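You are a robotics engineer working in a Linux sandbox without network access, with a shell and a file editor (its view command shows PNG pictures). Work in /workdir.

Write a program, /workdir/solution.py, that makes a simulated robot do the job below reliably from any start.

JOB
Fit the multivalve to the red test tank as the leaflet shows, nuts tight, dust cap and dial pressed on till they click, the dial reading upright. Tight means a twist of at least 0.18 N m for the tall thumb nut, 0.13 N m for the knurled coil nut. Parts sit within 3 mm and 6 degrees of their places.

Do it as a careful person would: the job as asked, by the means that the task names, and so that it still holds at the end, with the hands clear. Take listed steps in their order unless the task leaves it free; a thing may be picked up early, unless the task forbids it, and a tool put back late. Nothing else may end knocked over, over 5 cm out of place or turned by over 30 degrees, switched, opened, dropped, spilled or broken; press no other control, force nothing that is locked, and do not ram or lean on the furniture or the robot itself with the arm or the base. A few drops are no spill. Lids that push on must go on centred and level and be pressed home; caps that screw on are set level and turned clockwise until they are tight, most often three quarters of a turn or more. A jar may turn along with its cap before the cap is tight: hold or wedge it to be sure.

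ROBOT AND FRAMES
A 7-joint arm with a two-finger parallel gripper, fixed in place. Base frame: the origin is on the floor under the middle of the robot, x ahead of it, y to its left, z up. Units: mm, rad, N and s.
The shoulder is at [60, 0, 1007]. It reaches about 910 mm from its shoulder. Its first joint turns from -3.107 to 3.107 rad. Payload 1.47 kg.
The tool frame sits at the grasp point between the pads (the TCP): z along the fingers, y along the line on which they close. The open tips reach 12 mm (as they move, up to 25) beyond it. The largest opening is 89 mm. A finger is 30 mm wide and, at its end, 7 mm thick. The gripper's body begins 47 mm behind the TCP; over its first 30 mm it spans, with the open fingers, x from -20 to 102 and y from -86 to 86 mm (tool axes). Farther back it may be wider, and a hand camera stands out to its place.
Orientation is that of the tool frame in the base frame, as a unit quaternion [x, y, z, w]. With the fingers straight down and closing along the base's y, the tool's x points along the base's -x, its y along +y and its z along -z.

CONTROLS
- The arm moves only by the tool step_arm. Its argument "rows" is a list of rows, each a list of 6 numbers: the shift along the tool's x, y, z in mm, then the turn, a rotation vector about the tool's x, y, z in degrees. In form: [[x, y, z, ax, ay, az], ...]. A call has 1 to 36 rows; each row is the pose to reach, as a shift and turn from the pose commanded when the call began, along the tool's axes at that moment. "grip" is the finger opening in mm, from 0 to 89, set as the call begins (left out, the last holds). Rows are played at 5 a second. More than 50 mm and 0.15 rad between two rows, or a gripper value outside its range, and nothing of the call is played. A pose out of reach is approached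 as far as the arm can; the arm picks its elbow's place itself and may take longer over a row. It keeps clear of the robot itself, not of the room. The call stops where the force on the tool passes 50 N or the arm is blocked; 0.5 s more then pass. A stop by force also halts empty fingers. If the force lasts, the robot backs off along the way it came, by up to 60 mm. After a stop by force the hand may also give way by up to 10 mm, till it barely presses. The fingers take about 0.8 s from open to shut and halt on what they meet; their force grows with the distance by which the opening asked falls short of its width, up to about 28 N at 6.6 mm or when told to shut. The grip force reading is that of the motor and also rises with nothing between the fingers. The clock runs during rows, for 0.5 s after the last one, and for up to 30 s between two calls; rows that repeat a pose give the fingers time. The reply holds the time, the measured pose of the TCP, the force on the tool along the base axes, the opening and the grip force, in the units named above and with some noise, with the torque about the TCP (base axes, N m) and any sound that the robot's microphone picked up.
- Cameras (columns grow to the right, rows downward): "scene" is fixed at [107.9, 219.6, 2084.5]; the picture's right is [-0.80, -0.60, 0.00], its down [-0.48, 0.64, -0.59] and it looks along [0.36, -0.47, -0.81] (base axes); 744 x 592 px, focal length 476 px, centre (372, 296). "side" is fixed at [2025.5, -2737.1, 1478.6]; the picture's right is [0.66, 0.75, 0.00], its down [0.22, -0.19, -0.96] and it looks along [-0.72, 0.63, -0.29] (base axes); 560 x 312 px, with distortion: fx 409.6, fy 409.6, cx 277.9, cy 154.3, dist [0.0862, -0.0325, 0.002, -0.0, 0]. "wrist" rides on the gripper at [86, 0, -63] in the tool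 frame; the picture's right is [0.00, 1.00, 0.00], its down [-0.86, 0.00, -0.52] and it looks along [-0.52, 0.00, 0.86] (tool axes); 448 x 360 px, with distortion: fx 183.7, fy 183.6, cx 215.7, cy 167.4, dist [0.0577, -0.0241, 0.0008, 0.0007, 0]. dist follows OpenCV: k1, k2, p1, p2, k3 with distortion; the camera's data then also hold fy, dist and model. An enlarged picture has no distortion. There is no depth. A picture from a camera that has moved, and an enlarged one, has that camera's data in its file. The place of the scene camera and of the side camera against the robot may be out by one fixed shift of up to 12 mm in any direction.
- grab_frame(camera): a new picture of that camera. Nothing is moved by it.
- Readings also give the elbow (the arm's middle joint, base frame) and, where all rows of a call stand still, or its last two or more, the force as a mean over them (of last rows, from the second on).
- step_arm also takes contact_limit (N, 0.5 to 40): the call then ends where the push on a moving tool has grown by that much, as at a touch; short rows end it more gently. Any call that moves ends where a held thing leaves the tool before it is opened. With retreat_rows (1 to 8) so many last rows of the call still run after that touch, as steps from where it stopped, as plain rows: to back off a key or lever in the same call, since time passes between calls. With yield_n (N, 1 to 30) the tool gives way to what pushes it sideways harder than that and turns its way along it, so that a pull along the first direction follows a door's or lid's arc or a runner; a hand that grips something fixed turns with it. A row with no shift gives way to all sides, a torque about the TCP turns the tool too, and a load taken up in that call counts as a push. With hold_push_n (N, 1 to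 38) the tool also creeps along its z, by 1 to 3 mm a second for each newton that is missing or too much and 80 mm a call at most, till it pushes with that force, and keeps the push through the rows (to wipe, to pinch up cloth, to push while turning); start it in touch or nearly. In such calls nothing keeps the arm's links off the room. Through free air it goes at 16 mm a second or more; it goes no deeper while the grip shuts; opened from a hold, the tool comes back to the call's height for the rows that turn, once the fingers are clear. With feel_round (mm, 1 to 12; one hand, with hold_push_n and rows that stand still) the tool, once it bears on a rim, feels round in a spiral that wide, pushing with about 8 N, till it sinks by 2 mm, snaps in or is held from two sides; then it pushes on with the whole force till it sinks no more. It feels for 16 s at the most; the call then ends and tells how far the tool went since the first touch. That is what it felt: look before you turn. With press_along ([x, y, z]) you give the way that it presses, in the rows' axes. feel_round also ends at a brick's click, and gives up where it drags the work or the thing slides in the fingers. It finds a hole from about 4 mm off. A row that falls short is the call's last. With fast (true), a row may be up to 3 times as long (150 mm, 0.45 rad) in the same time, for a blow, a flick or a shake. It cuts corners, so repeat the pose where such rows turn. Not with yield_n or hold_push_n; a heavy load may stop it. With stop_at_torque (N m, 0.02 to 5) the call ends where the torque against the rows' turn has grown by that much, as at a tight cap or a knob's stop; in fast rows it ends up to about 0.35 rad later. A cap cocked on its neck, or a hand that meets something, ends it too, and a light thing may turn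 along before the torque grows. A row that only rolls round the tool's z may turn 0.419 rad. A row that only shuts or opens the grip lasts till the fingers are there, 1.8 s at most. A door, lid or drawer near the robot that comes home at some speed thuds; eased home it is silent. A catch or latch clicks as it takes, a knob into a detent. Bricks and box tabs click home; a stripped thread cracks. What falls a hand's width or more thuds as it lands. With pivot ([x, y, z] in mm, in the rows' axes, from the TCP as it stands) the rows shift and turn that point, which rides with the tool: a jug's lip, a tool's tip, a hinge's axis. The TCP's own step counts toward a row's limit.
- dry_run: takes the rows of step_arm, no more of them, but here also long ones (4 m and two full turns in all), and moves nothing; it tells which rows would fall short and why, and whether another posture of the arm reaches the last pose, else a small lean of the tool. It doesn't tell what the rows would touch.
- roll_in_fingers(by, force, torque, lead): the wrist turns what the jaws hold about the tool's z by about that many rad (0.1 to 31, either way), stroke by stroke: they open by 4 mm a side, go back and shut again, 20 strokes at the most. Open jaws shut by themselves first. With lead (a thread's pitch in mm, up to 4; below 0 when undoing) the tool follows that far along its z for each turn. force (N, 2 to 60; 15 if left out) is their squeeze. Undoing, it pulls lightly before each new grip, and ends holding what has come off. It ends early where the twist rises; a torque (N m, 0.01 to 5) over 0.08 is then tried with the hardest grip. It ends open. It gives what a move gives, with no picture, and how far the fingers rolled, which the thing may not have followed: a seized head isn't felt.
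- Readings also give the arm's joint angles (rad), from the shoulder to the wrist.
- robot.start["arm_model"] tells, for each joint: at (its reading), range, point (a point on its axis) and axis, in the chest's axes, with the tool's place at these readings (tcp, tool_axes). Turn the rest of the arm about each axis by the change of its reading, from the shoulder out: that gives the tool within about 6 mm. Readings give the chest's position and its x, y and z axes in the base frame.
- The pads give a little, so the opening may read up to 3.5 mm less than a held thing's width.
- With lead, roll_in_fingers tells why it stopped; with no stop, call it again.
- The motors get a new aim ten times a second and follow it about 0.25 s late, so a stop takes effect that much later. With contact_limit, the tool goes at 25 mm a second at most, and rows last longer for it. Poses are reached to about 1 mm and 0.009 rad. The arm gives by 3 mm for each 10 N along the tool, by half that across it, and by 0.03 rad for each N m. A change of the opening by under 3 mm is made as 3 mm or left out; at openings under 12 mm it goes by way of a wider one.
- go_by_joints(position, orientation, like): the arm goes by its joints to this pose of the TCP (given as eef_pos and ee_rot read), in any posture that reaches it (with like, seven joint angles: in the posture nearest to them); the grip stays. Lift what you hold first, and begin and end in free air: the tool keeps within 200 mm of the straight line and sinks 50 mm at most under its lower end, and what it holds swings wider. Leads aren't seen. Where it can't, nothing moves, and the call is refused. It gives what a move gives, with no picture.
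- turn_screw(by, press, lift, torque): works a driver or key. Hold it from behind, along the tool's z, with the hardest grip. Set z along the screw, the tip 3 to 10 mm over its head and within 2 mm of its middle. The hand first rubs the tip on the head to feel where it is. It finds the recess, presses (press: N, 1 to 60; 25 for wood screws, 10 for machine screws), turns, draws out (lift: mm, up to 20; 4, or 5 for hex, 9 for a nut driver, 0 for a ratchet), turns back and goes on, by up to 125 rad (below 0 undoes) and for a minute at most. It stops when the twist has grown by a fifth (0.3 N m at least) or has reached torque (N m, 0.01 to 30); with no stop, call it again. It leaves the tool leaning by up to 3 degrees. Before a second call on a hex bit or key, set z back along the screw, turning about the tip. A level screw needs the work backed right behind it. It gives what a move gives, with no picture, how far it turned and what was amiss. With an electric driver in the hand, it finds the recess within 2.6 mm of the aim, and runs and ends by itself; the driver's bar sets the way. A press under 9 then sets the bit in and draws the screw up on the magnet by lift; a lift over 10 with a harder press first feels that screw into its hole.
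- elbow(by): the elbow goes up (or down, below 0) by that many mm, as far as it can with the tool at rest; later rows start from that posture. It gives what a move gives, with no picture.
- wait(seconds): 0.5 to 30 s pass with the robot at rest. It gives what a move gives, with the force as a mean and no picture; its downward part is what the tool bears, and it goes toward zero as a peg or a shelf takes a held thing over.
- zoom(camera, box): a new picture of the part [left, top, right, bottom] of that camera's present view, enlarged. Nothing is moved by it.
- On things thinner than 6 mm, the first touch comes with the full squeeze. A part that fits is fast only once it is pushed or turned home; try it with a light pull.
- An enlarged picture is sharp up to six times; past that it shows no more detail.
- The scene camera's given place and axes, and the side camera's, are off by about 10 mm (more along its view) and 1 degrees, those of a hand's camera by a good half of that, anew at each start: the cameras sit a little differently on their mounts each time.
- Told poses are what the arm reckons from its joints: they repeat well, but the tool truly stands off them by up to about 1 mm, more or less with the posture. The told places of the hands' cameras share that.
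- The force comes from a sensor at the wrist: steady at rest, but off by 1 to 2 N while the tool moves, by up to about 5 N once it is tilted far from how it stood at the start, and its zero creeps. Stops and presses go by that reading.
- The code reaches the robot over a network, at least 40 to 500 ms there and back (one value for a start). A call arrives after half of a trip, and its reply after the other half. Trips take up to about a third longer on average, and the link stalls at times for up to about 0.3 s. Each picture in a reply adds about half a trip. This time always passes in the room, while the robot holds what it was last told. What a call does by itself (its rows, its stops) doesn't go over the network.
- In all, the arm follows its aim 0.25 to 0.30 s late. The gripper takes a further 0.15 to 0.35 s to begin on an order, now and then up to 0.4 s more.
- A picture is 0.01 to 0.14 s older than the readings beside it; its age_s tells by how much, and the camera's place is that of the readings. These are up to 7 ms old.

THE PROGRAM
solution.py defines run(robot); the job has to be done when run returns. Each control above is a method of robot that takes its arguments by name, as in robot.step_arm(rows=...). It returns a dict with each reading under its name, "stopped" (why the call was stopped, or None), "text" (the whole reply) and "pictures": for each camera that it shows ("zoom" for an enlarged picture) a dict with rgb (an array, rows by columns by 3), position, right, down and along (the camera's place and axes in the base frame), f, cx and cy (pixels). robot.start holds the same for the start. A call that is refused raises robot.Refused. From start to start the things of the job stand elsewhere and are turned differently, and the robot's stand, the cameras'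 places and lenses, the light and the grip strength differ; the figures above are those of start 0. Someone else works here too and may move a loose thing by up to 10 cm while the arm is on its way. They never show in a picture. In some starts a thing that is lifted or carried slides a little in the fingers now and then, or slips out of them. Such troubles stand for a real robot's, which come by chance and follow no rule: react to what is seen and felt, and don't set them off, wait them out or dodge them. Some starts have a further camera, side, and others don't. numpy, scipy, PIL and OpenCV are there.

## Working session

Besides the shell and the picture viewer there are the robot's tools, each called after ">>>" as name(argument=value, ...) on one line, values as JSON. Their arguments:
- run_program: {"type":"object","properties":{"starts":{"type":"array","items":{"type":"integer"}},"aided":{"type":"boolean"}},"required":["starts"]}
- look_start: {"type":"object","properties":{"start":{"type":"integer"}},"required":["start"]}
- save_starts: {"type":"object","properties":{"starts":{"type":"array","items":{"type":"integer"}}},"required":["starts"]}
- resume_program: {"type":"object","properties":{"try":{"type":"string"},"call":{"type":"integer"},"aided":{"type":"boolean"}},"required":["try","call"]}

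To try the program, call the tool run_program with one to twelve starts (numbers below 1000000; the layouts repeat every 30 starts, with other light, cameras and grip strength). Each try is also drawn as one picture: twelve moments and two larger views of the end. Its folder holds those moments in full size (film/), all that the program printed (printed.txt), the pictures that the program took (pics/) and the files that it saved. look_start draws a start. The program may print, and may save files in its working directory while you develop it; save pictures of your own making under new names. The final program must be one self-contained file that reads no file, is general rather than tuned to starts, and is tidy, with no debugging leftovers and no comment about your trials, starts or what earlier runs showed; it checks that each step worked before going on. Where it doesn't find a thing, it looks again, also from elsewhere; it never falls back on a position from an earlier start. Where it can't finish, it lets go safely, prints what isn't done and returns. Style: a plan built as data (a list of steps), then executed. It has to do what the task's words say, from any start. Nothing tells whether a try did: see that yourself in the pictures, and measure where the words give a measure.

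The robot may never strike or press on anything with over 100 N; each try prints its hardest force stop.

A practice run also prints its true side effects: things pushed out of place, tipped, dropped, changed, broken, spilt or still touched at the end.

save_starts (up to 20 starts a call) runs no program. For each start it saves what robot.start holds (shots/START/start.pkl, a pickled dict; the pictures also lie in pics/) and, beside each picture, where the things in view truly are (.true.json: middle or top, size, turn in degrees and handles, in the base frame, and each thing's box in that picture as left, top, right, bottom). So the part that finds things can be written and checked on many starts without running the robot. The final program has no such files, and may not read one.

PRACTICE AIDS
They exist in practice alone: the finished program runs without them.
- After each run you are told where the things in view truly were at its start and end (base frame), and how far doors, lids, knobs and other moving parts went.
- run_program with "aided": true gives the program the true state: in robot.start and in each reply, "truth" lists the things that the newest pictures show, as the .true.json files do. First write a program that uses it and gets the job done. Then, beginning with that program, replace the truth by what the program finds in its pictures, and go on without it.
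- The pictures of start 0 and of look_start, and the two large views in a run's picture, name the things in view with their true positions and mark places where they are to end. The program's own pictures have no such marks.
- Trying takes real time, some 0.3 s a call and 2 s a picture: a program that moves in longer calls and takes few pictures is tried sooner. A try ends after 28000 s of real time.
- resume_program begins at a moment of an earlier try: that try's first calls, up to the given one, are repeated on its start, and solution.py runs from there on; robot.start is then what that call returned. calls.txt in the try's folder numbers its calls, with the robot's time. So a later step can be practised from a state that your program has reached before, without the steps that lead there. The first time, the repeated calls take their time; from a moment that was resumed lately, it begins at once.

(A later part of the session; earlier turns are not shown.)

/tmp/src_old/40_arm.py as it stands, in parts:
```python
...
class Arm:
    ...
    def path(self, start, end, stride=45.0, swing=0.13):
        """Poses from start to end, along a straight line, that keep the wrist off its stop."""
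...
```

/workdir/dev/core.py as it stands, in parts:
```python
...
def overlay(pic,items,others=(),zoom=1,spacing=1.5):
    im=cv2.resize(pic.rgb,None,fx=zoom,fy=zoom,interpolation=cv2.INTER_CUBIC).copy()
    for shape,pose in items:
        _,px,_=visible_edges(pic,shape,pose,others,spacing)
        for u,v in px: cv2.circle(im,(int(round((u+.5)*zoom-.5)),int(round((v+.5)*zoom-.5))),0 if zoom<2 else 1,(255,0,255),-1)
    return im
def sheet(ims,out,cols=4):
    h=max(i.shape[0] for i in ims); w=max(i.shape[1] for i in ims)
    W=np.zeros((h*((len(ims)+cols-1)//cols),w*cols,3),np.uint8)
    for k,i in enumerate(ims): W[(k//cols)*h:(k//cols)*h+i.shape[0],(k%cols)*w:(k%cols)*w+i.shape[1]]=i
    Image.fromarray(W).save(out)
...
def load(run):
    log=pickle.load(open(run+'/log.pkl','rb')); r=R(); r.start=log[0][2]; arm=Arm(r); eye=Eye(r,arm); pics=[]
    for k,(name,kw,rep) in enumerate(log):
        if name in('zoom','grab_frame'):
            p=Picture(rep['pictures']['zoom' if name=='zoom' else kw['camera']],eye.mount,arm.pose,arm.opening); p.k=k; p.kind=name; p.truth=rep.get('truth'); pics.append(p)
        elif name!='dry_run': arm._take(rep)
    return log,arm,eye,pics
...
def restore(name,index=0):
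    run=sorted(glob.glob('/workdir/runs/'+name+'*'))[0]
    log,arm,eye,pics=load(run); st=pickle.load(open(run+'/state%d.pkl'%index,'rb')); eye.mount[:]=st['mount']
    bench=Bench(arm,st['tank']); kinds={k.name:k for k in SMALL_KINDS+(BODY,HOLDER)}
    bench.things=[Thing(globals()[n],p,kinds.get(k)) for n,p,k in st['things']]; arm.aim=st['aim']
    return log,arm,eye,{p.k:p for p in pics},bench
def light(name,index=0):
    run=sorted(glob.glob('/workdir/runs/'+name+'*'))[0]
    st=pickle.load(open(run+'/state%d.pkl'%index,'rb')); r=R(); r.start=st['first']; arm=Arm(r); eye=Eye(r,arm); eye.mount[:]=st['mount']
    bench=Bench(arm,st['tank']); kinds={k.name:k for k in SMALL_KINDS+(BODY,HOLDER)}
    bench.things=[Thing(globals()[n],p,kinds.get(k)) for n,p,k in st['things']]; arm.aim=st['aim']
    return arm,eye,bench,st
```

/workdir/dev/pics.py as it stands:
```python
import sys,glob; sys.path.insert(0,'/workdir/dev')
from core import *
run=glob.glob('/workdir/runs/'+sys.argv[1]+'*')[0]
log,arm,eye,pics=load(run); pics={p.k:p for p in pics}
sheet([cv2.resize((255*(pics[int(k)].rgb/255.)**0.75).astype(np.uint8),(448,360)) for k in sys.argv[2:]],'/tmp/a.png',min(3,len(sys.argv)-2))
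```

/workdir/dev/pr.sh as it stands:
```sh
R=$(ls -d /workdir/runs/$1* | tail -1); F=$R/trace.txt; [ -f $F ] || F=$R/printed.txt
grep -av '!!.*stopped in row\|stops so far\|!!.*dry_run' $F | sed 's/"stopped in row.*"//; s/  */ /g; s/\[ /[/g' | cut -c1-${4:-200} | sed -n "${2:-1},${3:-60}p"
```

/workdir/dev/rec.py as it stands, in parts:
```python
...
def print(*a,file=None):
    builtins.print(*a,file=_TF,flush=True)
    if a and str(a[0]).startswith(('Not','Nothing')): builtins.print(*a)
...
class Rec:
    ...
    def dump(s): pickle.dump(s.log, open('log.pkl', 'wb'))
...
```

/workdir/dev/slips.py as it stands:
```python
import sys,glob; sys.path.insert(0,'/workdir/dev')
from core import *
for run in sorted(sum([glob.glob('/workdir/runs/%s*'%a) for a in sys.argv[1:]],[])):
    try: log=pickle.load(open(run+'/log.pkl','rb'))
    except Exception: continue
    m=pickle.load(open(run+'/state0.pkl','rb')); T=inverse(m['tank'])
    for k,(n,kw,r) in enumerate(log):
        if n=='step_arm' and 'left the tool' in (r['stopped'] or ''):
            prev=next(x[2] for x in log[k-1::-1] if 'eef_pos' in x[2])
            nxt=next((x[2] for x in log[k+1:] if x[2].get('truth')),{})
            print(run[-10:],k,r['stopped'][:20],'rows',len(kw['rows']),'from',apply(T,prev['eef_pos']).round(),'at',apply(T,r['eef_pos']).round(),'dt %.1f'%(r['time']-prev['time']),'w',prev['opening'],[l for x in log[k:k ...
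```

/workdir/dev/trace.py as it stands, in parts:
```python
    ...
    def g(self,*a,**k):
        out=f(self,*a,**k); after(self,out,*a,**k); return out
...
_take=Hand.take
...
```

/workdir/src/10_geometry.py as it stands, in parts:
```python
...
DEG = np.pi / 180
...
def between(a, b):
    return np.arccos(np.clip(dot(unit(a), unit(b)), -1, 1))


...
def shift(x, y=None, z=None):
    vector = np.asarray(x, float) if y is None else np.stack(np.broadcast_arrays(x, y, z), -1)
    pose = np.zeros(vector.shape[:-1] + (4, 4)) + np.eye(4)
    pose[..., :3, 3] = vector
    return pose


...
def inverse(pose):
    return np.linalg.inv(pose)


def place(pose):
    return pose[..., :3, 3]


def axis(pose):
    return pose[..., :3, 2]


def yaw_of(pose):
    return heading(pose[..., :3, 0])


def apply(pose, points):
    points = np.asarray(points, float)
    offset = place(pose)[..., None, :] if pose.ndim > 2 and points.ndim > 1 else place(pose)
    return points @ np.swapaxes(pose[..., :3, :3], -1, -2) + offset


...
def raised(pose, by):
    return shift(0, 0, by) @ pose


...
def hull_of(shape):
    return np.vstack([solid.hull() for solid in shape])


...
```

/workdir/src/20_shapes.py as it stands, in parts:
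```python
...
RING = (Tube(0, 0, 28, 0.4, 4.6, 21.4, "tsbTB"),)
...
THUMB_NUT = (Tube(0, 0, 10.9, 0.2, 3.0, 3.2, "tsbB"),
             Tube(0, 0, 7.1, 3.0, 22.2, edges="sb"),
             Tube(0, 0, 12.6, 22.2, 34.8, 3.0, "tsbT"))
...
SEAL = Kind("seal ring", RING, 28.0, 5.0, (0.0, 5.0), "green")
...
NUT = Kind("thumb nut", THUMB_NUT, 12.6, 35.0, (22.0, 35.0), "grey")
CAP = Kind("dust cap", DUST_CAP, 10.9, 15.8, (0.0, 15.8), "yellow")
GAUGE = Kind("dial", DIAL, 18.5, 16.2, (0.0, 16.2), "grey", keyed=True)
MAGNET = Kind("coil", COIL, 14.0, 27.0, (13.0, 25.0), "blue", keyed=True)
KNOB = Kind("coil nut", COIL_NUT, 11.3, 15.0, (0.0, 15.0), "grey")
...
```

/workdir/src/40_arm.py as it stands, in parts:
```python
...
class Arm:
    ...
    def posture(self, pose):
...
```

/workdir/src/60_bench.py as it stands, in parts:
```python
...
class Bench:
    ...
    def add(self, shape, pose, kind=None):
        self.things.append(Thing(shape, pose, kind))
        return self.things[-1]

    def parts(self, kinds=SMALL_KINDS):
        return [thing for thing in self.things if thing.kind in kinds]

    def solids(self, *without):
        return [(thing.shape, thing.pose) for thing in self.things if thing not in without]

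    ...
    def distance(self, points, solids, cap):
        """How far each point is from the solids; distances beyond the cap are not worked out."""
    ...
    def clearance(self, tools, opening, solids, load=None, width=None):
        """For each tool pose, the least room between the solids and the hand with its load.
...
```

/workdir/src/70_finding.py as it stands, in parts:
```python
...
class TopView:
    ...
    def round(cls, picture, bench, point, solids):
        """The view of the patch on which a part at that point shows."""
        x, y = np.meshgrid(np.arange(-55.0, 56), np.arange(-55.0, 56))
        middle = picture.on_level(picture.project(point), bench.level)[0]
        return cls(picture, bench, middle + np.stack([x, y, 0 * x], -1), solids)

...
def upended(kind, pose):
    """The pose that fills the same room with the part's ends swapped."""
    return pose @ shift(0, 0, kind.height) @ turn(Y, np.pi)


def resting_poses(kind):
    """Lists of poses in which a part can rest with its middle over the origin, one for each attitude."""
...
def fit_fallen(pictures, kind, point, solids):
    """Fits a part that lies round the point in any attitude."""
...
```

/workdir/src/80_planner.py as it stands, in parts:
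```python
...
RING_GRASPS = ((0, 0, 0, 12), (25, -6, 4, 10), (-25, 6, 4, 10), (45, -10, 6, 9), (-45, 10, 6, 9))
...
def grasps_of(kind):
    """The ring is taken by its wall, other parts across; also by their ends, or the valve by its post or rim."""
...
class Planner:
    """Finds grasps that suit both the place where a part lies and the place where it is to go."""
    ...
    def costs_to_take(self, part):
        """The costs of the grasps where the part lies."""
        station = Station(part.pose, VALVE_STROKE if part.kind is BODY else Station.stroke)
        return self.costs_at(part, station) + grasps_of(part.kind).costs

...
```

```bash
cd /workdir && cat > /tmp/t.py <<'E'
import sys; sys.path.insert(0,'/workdir/dev')
from core import *
log=pickle.load(open('/workdir/runs/042_start128/log.pkl','rb')); arm,eye,bench,st=light('042_start128',0); T=inverse(bench.tank)
for k in range(41,50):
    n,kw,r=log[k]
    if 'eef_pos' in r and n=='step_arm':
        arm._take(r); print(k,len(kw['rows']),kw['rows'][-1],apply(T,r['eef_pos']).round(1),'lean %.1f'%(between(axis(arm.pose),-Z)/DEG),'yaw %.0f'%(yaw_of(T@arm.pose)/DEG),r['contact_force'],r['ft_torque'],np.round(r['joint angles'],2),r['opening'],'stretch %.0f'%arm.posture(arm.pose).stretch)
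print(log[45][1],log[46][1]); print(log[46][2]['text'][:300])
E
python3 /tmp/t.py; python3 dev/pics.py 042_start128 44 $(python3 - <<'E'
import pickle
log=pickle.load(open('/workdir/runs/042_start128/log.pkl','rb'))
print(*[k for k,x in enumerate(log) if x[0] in('zoom','grab_frame') and k>46][:1],135)
E
); for s in 120 130 134 136 138; do python3 dev/slips.py 042_start$s; done | cut -c1-170
```

```text
41 3 [-0.094, -0.041, -7.999, -0.0, 0.0, -0.0] [ 150.4 -141.4  -23.9] lean 0.7 yaw 15 [0.3, 0.5, -0.2] [-0.08, 0.05, -0.01] [-0.2   1.06 -0.1   0.95  0.1   1.15  0.23] 10.5 stretch 624
43 20 [-109.314, -154.747, -62.667, -0.294, 0.672, -0.001] [  5.3 -19.9  40.8] lean 0.3 yaw 15 [0.3, 0.4, -0.1] [-0.05, 0.04, -0.01] [ 0.08  0.78 -0.08  1.25  0.07  1.12  0.52] 10.5 stretch 591
45 2 [-0.408, 1.517, -0.508, 0.365, -0.361, -0.041] [  5.5 -21.2  40.9] lean 0.3 yaw 15 [0.6, 0.2, 0.2] [-0.03, 0.09, -0.02] [ 0.08  0.78 -0.08  1.25  0.07  1.12  0.51] 10.5 stretch 590
46 3 [0.014, 0.19, 6.873, 0.065, -0.032, -0.009] [  5.5 -22.3  35.2] lean 0.6 yaw 15 [-0.6, 0.5, 1.3] [-0.07, 0.04, 0.01] [ 0.07  0.78 -0.08  1.27  0.07  1.1   0.51] 0.0 stretch 589
47 2 [0.0, 0.0, 0.0, 0.0, -0.0, 0.0] [  6.3 -23.1  37.2] lean 0.5 yaw 15 [0.1, 0.4, -0.1] [-0.06, 0.01, -0.01] [ 0.07  0.77 -0.08  1.27  0.07  1.1   0.5 ] 0.0 stretch 589
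48 7 [-0.359, -0.301, -47.998, 0.0, -0.0, -0.0] [  6.1 -22.9  85.1] lean 0.5 yaw 15 [0.3, 0.3, -0.1] [-0.03, 0.04, -0.02] [ 0.07  0.73 -0.08  1.21  0.07  1.21  0.51] 0.0 stretch 597
49 2 [-0.0, 0.0, -0.0, -0.0, -0.0, -0.0] [  6.  -23.   84.8] lean 0.5 yaw 15 [0.3, 0.3, -0.1] [-0.03, 0.05, -0.02] [ 0.07  0.73 -0.08  1.21  0.07  1.21  0.51] 0.0 stretch 597
{'rows': [[-0.408, 1.517, -0.508, 0.365, -0.361, -0.041], [-0.408, 1.517, -0.508, 0.365, -0.361, -0.041]]} {'rows': [[0.007, 0.095, 3.436, 0.032, -0.016, -0.004], [0.014, 0.19, 6.873, 0.065, -0.032, -0.009], [0.014, 0.19, 6.873, 0.065, -0.032, -0.009]]}
time: 86.1
eef_pos: [717.8, 15.1, 843.7]
ee_rot: [0.966, -0.259, -0.003, -0.004]
contact_force: [-0.6, 0.5, 1.3]
ft_torque: [-0.07, 0.04, 0.01]
opening: 0.0
finger_force: 23.1
joint angles: [0.073, 0.78, -0.08, 1.269, 0.073, 1.1, 0.506]
elbow: [303.0, 14.1, 1179.0]
joints allow a turn about the tool
2_start120 123 stopped in row 10: t rows 15 from [203.  32.   3.] at [203.  32.  47.] dt 2.2 w 80.0 []
2_start120 127 stopped in row 3: th rows 7 from [202.  33.  50.] at [203.  32.  62.] dt 1.0 w 0.0 []
2_start120 353 stopped in row 10: t rows 32 from [-147.   29.  -33.] at [-135.   40.   38.] dt 3.1 w 36.8 []
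2_start130 106 stopped in row 27: t rows 29 from [111. 127. -30.] at [111. 124.  19.] dt 6.3 w 24.8 []
2_start130 228 stopped in row 22: t rows 32 from [-158.  -36.  -17.] at [-18.  80. 106.] dt 5.2 w 25.6 ['heard: thud']
2_start130 270 stopped in row 23: t rows 25 from [-173.  -31.  -31.] at [-159.  -19.  -15.] dt 5.1 w 24.8 []
2_start134 195 stopped in row 7: th rows 35 from [-110.   92.  -29.] at [-136.   80.  -11.] dt 2.7 w 36.0 []
2_start134 247 stopped in row 17: t rows 27 from [ -58. -152.  -30.] at [ -56. -154.  -12.] dt 4.4 w 24.8 []
2_start134 281 stopped in row 9: th rows 19 from [ -45. -144.  -30.] at [ -48. -148.  -18.] dt 2.6 w 24.8 []
2_start134 336 stopped in row 16: t rows 24 from [ -14. -147.  -19.] at [153. -97.  65.] dt 4.3 w 25.6 []
2_start134 510 stopped in row 26: t rows 31 from [109. -30. -11.] at [ -73. -145.   13.] dt 6.3 w 20.4 []
2_start134 568 stopped in row 16: t rows 22 from [ -46. -144.  -19.] at [ 63. -92.  73.] dt 4.3 w 25.6 []
2_start136 204 stopped in row 27: t rows 31 from [-163.   88.  -32.] at [-175.   78.    0.] dt 6.7 w 25.5 []
2_start136 267 stopped in row 20: t rows 27 from [-202.  -10.  -21.] at [-169.   76.   -3.] dt 5.3 w 20.5 []
2_start136 441 stopped in row 8: th rows 29 from [  25. -127.  -21.] at [  44. -109.   30.] dt 3.0 w 26.8 []
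2_start138 117 stopped in row 24: t rows 26 from [  56. -157.  -29.] at [  44. -161.  -13.] dt 5.4 w 25.6 ['heard: thud, thud, thud, thud']
2_start138 332 stopped in row 7: th rows 7 from [-156.  131.  -12.] at [-164.  129.  -13.] dt 1.9 w 25.6 []Traceback (most recent call last):
  File "/workdir/dev/pics.py", line 5, in <module>
    sheet([cv2.resize((255*(pics[int(k)].rgb/255.)**0.75).astype(np.uint8),(448,360)) for k in sys.argv[2:]],'/tmp/a.png',min(3,len(sys.argv)-2))
                            ~~~~^^^^^^^^
KeyError: 135
```

```bash
cd /workdir && cat > dev/t29.py <<'E'
import sys,time; sys.path.insert(0,'/workdir/dev')
from core import *
rng=np.random.default_rng(1)
def cases(name,idx,kind,n):
    arm,eye,bench,st=light(name,idx); pl=Planner(arm,bench)
    for _ in range(n):
        atts=resting_poses(kind); att=atts[-1] if rng.random()<0.7 else atts[rng.integers(len(atts))]
        pose=np.array(att[rng.integers(len(att))]); a=rng.uniform(0,2*np.pi)
        for r in np.arange(90,170,1.0):
            P=bench.tank@shift(r*np.cos(a),r*np.sin(a),-70)@pose
            if bench.distance(apply(P,hull_of(kind.shape)),bench.solids(),9).min()>0.5: break
        part=bench.add(kind.shape,P,kind); yield arm,bench,pl,part; bench.things.remove(part)
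if __name__=='__main__':
  for name in sys.argv[1:]:
    for kind,idx in ((NUT,3),(CAP,4),(GAUGE,5),(MAGNET,6),(KNOB,7)):
        bad=[];n=30
        for arm,bench,pl,part in cases(name,idx,kind,n):
            if not np.isfinite(pl.costs_to_take(part).min()):
                T=inverse(bench.tank); m=apply(T,part.middle); ax=axis(T@part.pose)
                bad.append('(%d,%d %s)'%(m[0],m[1],'up' if abs(ax[2])>.7 else 'r%d'%(between(ax*(1,1,0),m*(1,1,0))/DEG)))
        print(name,kind.name,len(bad),'/',n,*bad)
E
export OMP_NUM_THREADS=1 OPENBLAS_NUM_THREADS=1; (python3 dev/t29.py 042_start120 042_start122 & python3 dev/t29.py 042_start133 042_start136; wait) | cut -c1-220
```

```text
042_start120 thumb nut 8 / 30 (77,99 r141) (-50,92 r118) (61,98 r87) (-94,24 r89) (-10,168 up) (68,92 r68) (36,164 r12) (-102,11 r111)
042_start120 dust cap 18 / 30 (11,-98 r38) (92,38 r82) (-106,106 r29) (-36,-93 r156) (95,3 r167) (-90,84 r16) (98,-2 r121) (93,46 r18) (-54,-92 r165) (-107,122 up) (-20,93 r17) (-91,-47 r47) (-98,0 r59) (22,96 r46) (-95,
042_start120 dial 10 / 30 (19,167 r113) (-61,157 r113) (29,93 r167) (-107,130 r110) (105,11 r111) (103,0 r89) (86,89 r104) (103,22 r72) (-27,166 r140) (100,29 r121)
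042_start120 coil 19 / 30 (97,-26 r75) (104,13 r127) (-106,131 r159) (-9,170 r138) (-39,162 r106) (103,21 r116) (66,96 r160) (105,12 r126) (95,64 r34) (-86,143 r148) (-91,144 r77) (92,51 r134) (92,84 r47) (104,16 r68) (1
042_start120 coil nut 17 / 30 (-92,-37 r98) (92,31 r26) (77,91 r34) (-108,121 up) (92,51 r106) (-34,165 up) (-94,3 r167) (91,-55 r106) (46,90 r167) (96,22 r118) (92,31 up) (93,-48 up) (57,91 r132) (-94,-26 r150) (84,82 r
042_start122 thumb nut 8 / 30 (99,72 r66) (100,65 r101) (-99,39 r141) (-36,94 r69) (-7,106 r146) (64,97 r153) (-95,-33 r70) (56,91 r58)
042_start122 dust cap 14 / 30 (-8,96 up) (7,-98 r70) (33,-93 up) (-87,86 r105) (98,12 r52) (98,12 r142) (-36,89 r158) (89,-81 r77) (25,-95 r44) (97,15 r69) (0,-98 r119) (-3,98 r121) (85,91 up) (96,-20 r107)
042_start122 dial 7 / 30 (92,62 r48) (-32,98 r41) (94,45 r94) (94,43 r35) (28,102 r105) (-56,93 r151) (19,98 r153)
042_start122 coil 5 / 30 (99,72 r174) (26,103 r135) (30,100 r27) (91,78 r49) (60,98 r88)
042_start122 coil nut 13 / 30 (92,53 r60) (95,21 r102) (95,27 r121) (91,46 r77) (-94,23 up) (76,90 r154) (39,91 r173) (-92,-25 r165) (92,44 r19) (30,-92 r86) (91,-47 r47) (96,-16 r84) (70,93 up)
042_start133 thumb nut 0 / 30
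042_start133 dust cap 14 / 30 (11,-98 r38) (92,38 r82) (-36,-93 r156) (95,3 r167) (-114,-124 r87) (-95,-26 r105) (98,-2 r121) (93,46 r18) (-54,-92 r165) (-91,-47 r47) (-90,-62 r55) (22,96 r46) (95,-21 r32) (-10,-98 r125)
042_start133 dial 5 / 30 (-103,39 r20) (103,0 r89) (103,22 r72) (100,29 r121) (-103,-24 r61)
042_start133 coil 9 / 30 (97,-26 r75) (104,13 r127) (-5,106 r137) (103,21 r116) (104,16 r68) (100,-21 r57) (55,95 r90) (-97,-29 r178) (-93,49 r132)
042_start133 coil nut 10 / 30 (-92,-37 r98) (92,31 r26) (92,51 r106) (-94,3 r167) (96,22 r118) (92,31 up) (57,91 r132) (-46,-92 r93) (-94,-26 r150) (84,82 r75)
042_start136 thumb nut 4 / 30 (-24,103 r31) (-7,106 r146) (-95,-33 r70) (56,91 r58)
042_start136 dust cap 10 / 30 (-8,96 up) (7,-98 r70) (33,-93 up) (98,12 r52) (98,12 r142) (-36,89 r158) (25,-95 r44) (97,15 r69) (0,-98 r119) (-3,98 r121)
042_start136 dial 7 / 30 (24,-100 r43) (-32,98 r41) (94,45 r94) (-104,-16 r111) (28,102 r105) (19,98 r153) (12,-101 r142)
042_start136 coil 3 / 30 (26,103 r135) (30,100 r27) (5,98 r176)
042_start136 coil nut 10 / 30 (92,53 r60) (95,21 r102) (95,27 r121) (91,46 r77) (-94,23 up) (39,91 r173) (-92,-25 r165) (30,-92 r86) (91,-47 r47) (96,-16 r84)
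```

```bash
cd /workdir && sh dev/pr.sh 042_start130 1 900 170 | grep -av "visit\|lower\|trim\|base q\|reach_r\|in hand" | awk '/second thumb/{f=1} f' | head -30; sh dev/pr.sh 042_start134 1 900 170 | grep -av "visit\|trim\|base q\|reach_r\|no travel" | awk '/\[430 /{f=1} f' | head -36
```

```text
[174 t422] ===== second thumb nut tight real 673
[179 t428] see [-134, -122] [('coil', 1, 2.25), ('coil', 0, 1.17)]
[180 t428] see [-215, -121] [('dial', 1, 2.07), ('thumb nut', 1, 0.89)]
[181 t428] see [-171, -55] [('thumb nut', 0, 1.83), ('thumb nut', -1, 0.97)]
[181 t428] take thumb nut [-169, -57] lean 7 w25 -> ([-142, -41], 0)
[190 t449] took 25.6
[197 t462] let go [-159, -37]
[197 t462] take thumb nut [-159, -37] lean 53 w25 -> ([-159, -37], 1)
[201 t475] call go_by_joints {} [265.6 433.2 1106.9] [-0.6 -0.2 0.3]
[210 t494] took 25.2
[217 t506] let go [-158, -37]
[217 t506] take thumb nut [-158, -37] lean 0 w25 -> goal
[226 t518] took 25.6
Setback: the part slipped out of the fingers.
[233 t534] call go_by_joints {} [389. 349.9 1107. ] [-0.6 0. 0.2]
[237 t540] see [-121, 125] [('thumb nut', 0, 1.61), ('thumb nut', -1, 0.91)]
[242 t546] see [-133, 48] [('coil nut', 1, 1.87), ('thumb nut', -1, 0.86)]
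[243 t546] see [-122, 124] [('thumb nut', 0, 1.76), ('thumb nut', -1, 1.04)]
[243 t546] take thumb nut [-123, 124] lean 0 w25 -> ([-142, -41], 0)
[252 t563] took 25.6
[259 t576] let go [-159, -37]
[259 t576] take thumb nut [-159, -37] lean 53 w25 -> ([-159, -37], 1)
[268 t587] took 24.8
Setback: the part slipped out of the fingers.
[277 t600] see [-96, -26] [('thumb nut', 0, 1.29), ('thumb nut', 1, 0.95)]
[286 t610] see [-100, -26] [('thumb nut', 0, 1.64), ('thumb nut', -1, 0.8)]
[291 t616] see [-94, -29] [('thumb nut', 0, 1.28), ('thumb nut', -1, 1.13)]
[295 t622] see [-94, -26] [('thumb nut', 0, 1.35), ('coil nut', 0, 1.18)]
[299 t626] see [-78, -25] [('dial', 0, 1.21), ('thumb nut', 0, 1.2)]
[303 t631] see [-95, -27] [('dial', 0, 1.2), ('thumb nut', 0, 1.18)]
[430 t929] took 24.8
Setback: there is no way to carry the thumb nut.
[432 t955] lower True left [-0.15 -0.1 0.82] dF [-0.32 -0.25 0.37]
[433 t957] put aside [107, -33]
[439 t968] see [97, -26] [('thumb nut', -1, 1.43), ('thumb nut', 1, 1.23)]
[445 t977] see [95, -28] [('thumb nut', -1, 1.3), ('thumb nut', 1, 1.01)]
[445 t977] take thumb nut [96, -27] lean 0 w25 -> ([141, -49], 1)
[452 t998] lower False left [-0.41 -0.29 0.22] dF [0. -0.1 0. ]
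[454 t1001] took 25.6
Setback: there is no way to carry the thumb nut.
[456 t1032] lower True left [-0.21 0.28 0.6 ] dF [-0.24 0.2 0.43]
[457 t1033] put aside [108, -29]
[463 t1044] see [97, -26] [('thumb nut', -1, 1.38), ('thumb nut', 1, 1.18)]
[470 t1053] see [94, -27] [('thumb nut', -1, 1.41), ('thumb nut', 1, 1.0)]
[470 t1053] take thumb nut [95, -28] lean 0 w25 -> ([141, -37], 1)
[477 t1075] lower False left [0.27 0.59 0.41] dF [0. -0.3 0.3]
[479 t1078] took 25.6
Setback: there is no way to carry the thumb nut.
[481 t1110] lower True left [0.61 0.09 0.6 ] dF [0.13 0.41 0.49]
[482 t1111] put aside [107, -27]
[487 t1129] call go_by_joints {} [442.6 290.1 1106.4] [-0.2 -0.4 -0.3]
[491 t1134] see [97, -24] [('thumb nut', -1, 1.36), ('thumb nut', 1, 1.15)]
[498 t1142] see [94, -25] [('thumb nut', -1, 1.38), ('thumb nut', 1, 0.91)]
[498 t1142] take thumb nut [95, -26] lean 15 w22 -> ([141, -49], 1)
[505 t1164] lower False left [0.27 0.03 -0.19] dF [-0.4 0.6 0. ]
[507 t1167] took 20.4
Setback: there is no way to carry the thumb nut.
Setback: the part slipped out of the fingers.
[517 t1182] see [-68, -122] [('thumb nut', 0, 1.68), ('thumb nut', -1, 0.97)]
[522 t1188] see [-69, -123] [('thumb nut', 0, 1.77), ('coil nut', 1, 0.85)]
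[522 t1188] take thumb nut [-69, -123] lean 0 w25 -> ([-54, -118], 0)
[529 t1203] lower False left [0.11 -0.16 -0.15] dF [0.1 -0.2 -0.2]
[531 t1206] took 24.8
[534 t1209] in hand [-0.12 -1.39 -0.15] [-0.01 -4.69 0.27] q0.65 TRUE-EST [-0. 1.7 1.1] tilt 87/86
[536 t1213] lower True left [0.17 0. 9.24] dF [0.2 -0.2 0.7]
[538 t1217] let go [-63, -133]
```

```bash
cd /workdir && cat > /tmp/t.py <<'E'
import sys; sys.path.insert(0,'/workdir/dev')
from core import *
for name,k,idx in (('042_start134',431,3),('042_start136',None,3)):
    log=pickle.load(open('/workdir/runs/%s/log.pkl'%name,'rb')); arm,eye,bench,st=light(name,idx); T=inverse(bench.tank)
    if k is None:
        os.system("sh /workdir/dev/pr.sh %s 1 900 170 | grep -a -B8 -A8 'no way to carry' | grep -av 'no travel'"%name); break
    arm._take(log[k][2]); arm.aim=arm.pose
    print(apply(T,place(arm.pose)),(T@arm.pose)[:3,:3].round(2),arm.opening)
    for p in bench.parts([NUT]): bench.things.remove(p)
    pose=bench.tank@shift(94,-31,-62)@upended(NUT,np.eye(4)); load=apply(inverse(arm.pose)@pose,hull_of(THUMB_NUT))
    ups=raised(arm.pose,np.arange(0,100,8.))
    print(bench.clearance(ups,arm.opening,bench.solids(),load)[0],bench.clearance(ups,arm.opening,bench.solids())[0],arm.posture(ups).stretch,sep='\n')
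E
python3 /tmp/t.py
```

```text
[209 t557] visit [-176, 78] 250 True
[211 t557] see [-140, 164] [('thumb nut', -1, 1.79), ('thumb nut', 1, 1.63)]
[213 t564] visit [-140, 163] 170 True
[215 t564] see [-140, 163] [('thumb nut', -1, 1.64), ('thumb nut', 1, 1.09)]
[215 t564] take thumb nut [-140, 162] lean 0 w25 -> ([-171, 83], 1)
[220 t579] reach_round q0.69 n270 [0.3 -1.1 0. -0.5 -0.4 -0. ] 
[222 t584] lower False left [0.19 -0.06 -0.11] dF [0.2 0.3 0.1]
[224 t588] took 25.5
Setback: there is no way to carry the thumb nut.
[228 t599] lower False left [-0.13 0.61 0.54] dF [0.5 -0.5 0.8]
[229 t601] put aside [-208, 50]
[233 t611] visit [-208, 50] 250 True
[235 t611] see [-194, 46] [('thumb nut', -1, 1.75), ('thumb nut', 1, 1.54)]
[237 t618] visit [-195, 47] 170 True
[239 t618] see [-195, 47] [('thumb nut', -1, 1.72), ('thumb nut', 1, 1.16)]
[239 t618] take thumb nut [-196, 47] lean 45 w22 -> ([-166, 90], 0)
[244 t631] reach_round q0.20 n289 [-4.5 -4.5 -0.1 0.1 0.2 0. ] TRUE-EST [-68.2 -36.4 -0.3] tilt 180/180
[107.14 -32.94 -35.23] [[ 0.97 -0.25  0.  ]
 [-0.25 -0.97  0.01]
 [ 0.   -0.01 -1.  ]] 24.8
[ 1.4   1.4   1.4   1.4   1.4   1.4   3.49 11.22 13.   13.   13.   13.   13.  ]
[ 8.85 12.3  12.3  12.3  12.32 12.34 13.   13.   13.   13.   13.   13.   13.  ]
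[422.69 423.05 423.55 424.21 425.02 425.97 427.07 428.32 429.72 431.26 432.94 434.76 436.72]
```

```bash
cd /workdir && cat > /tmp/t.py <<'E'
import sys; sys.path.insert(0,'/workdir/dev')
from core import *
log,arm,eye,pics,bench=restore('042_start128',0); T=inverse(bench.tank)
m=pickle.load(open('/workdir/runs/042_start128/meta.pkl','rb')); f=m['fallen'][0]
bench.things.remove(bench.parts([SEAL])[0]); P=[pics[k] for k in f['calls']]
fit=fit_fallen(P,SEAL,apply(bench.tank,(34,9,2)),bench.solids()); print((T@fit.pose).round(2),fit.quality)
pickle.dump(fit.pose,open('/tmp/ring.pkl','wb'))
part=bench.add(RING,fit.pose,SEAL); pl=Planner(arm,bench); g=grasps_of(SEAL); tools=part.pose@g.tools
print('cost',pl.costs_to_take(part).min())
for i in range(len(tools)):
    w=g.widths[i,0]; room,_=bench.clearance(tools[i],w+6,bench.solids(part),width=w)
    print(RING_GRASPS[i],'room',room.round().astype(int).tolist(),'\n   strain',np.minimum(arm.posture(tools[i]).strain+arm.posture(raised(tools[i],28)).strain,99).round().astype(int).tolist())
sheet([overlay(p,[(RING,fit.pose)],bench.solids(part)) for p in P],'/tmp/a.png',3)
E
python3 /tmp/t.py
```

```text
[[ 0.69 -0.67  0.28 33.12]
 [ 0.68  0.73  0.06  8.4 ]
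 [-0.25  0.15  0.96 -0.19]
 [ 0.    0.    0.    1.  ]] 0.6661000972975873
cost inf
(0, 0, 0, 12) room [-4, -8, -9, -9, -8, 0, 0, 0, 0, 0, 1, 0, 1, 0, 1, 2, 3, 2, 1, 0, 0, 0, 1, 0] 
   strain [99, 99, 99, 99, 99, 99, 99, 99, 99, 99, 99, 99, 99, 99, 99, 99, 99, 99, 99, 99, 99, 99, 99, 99]
(25, -6, 4, 10) room [-8, -9, -8, -8, -6, -3, -3, -3, -3, -3, -3, -4, -4, -4, -4, -4, -4, -3, -3, -3, -3, -3, -4, -4] 
   strain [0, 0, 0, 2, 99, 99, 99, 99, 99, 99, 99, 99, 99, 99, 99, 99, 99, 99, 99, 99, 1, 0, 0, 0]
(-25, 6, 4, 10) room [-3, -9, -8, -9, -9, -5, -3, -3, -4, -4, -4, -3, -3, -3, -3, -4, -4, -4, -4, -4, -4, -4, -4, -5] 
   strain [99, 99, 99, 99, 99, 99, 99, 99, 99, 4, 3, 99, 99, 99, 3, 2, 2, 99, 99, 99, 99, 99, 99, 99]
(45, -10, 6, 9) room [-5, -9, -8, -8, -6, -3, -3, -4, -3, -3, -4, -4, -4, -4, -4, -4, -4, -4, -4, -4, -4, -4, -3, -4] 
   strain [4, 3, 2, 2, 2, 99, 99, 99, 99, 99, 99, 99, 99, 99, 99, 99, 99, 99, 99, 3, 1, 1, 1, 3]
(-45, 10, 6, 9) room [-4, -8, -7, -8, -7, -3, -3, -3, -4, -3, -3, -4, -4, -4, -4, -4, -4, -4, -4, -4, -4, -4, -4, -5] 
   strain [99, 99, 99, 99, 99, 99, 99, 99, 2, 2, 2, 5, 99, 6, 4, 3, 2, 3, 99, 99, 99, 99, 99, 99]
```

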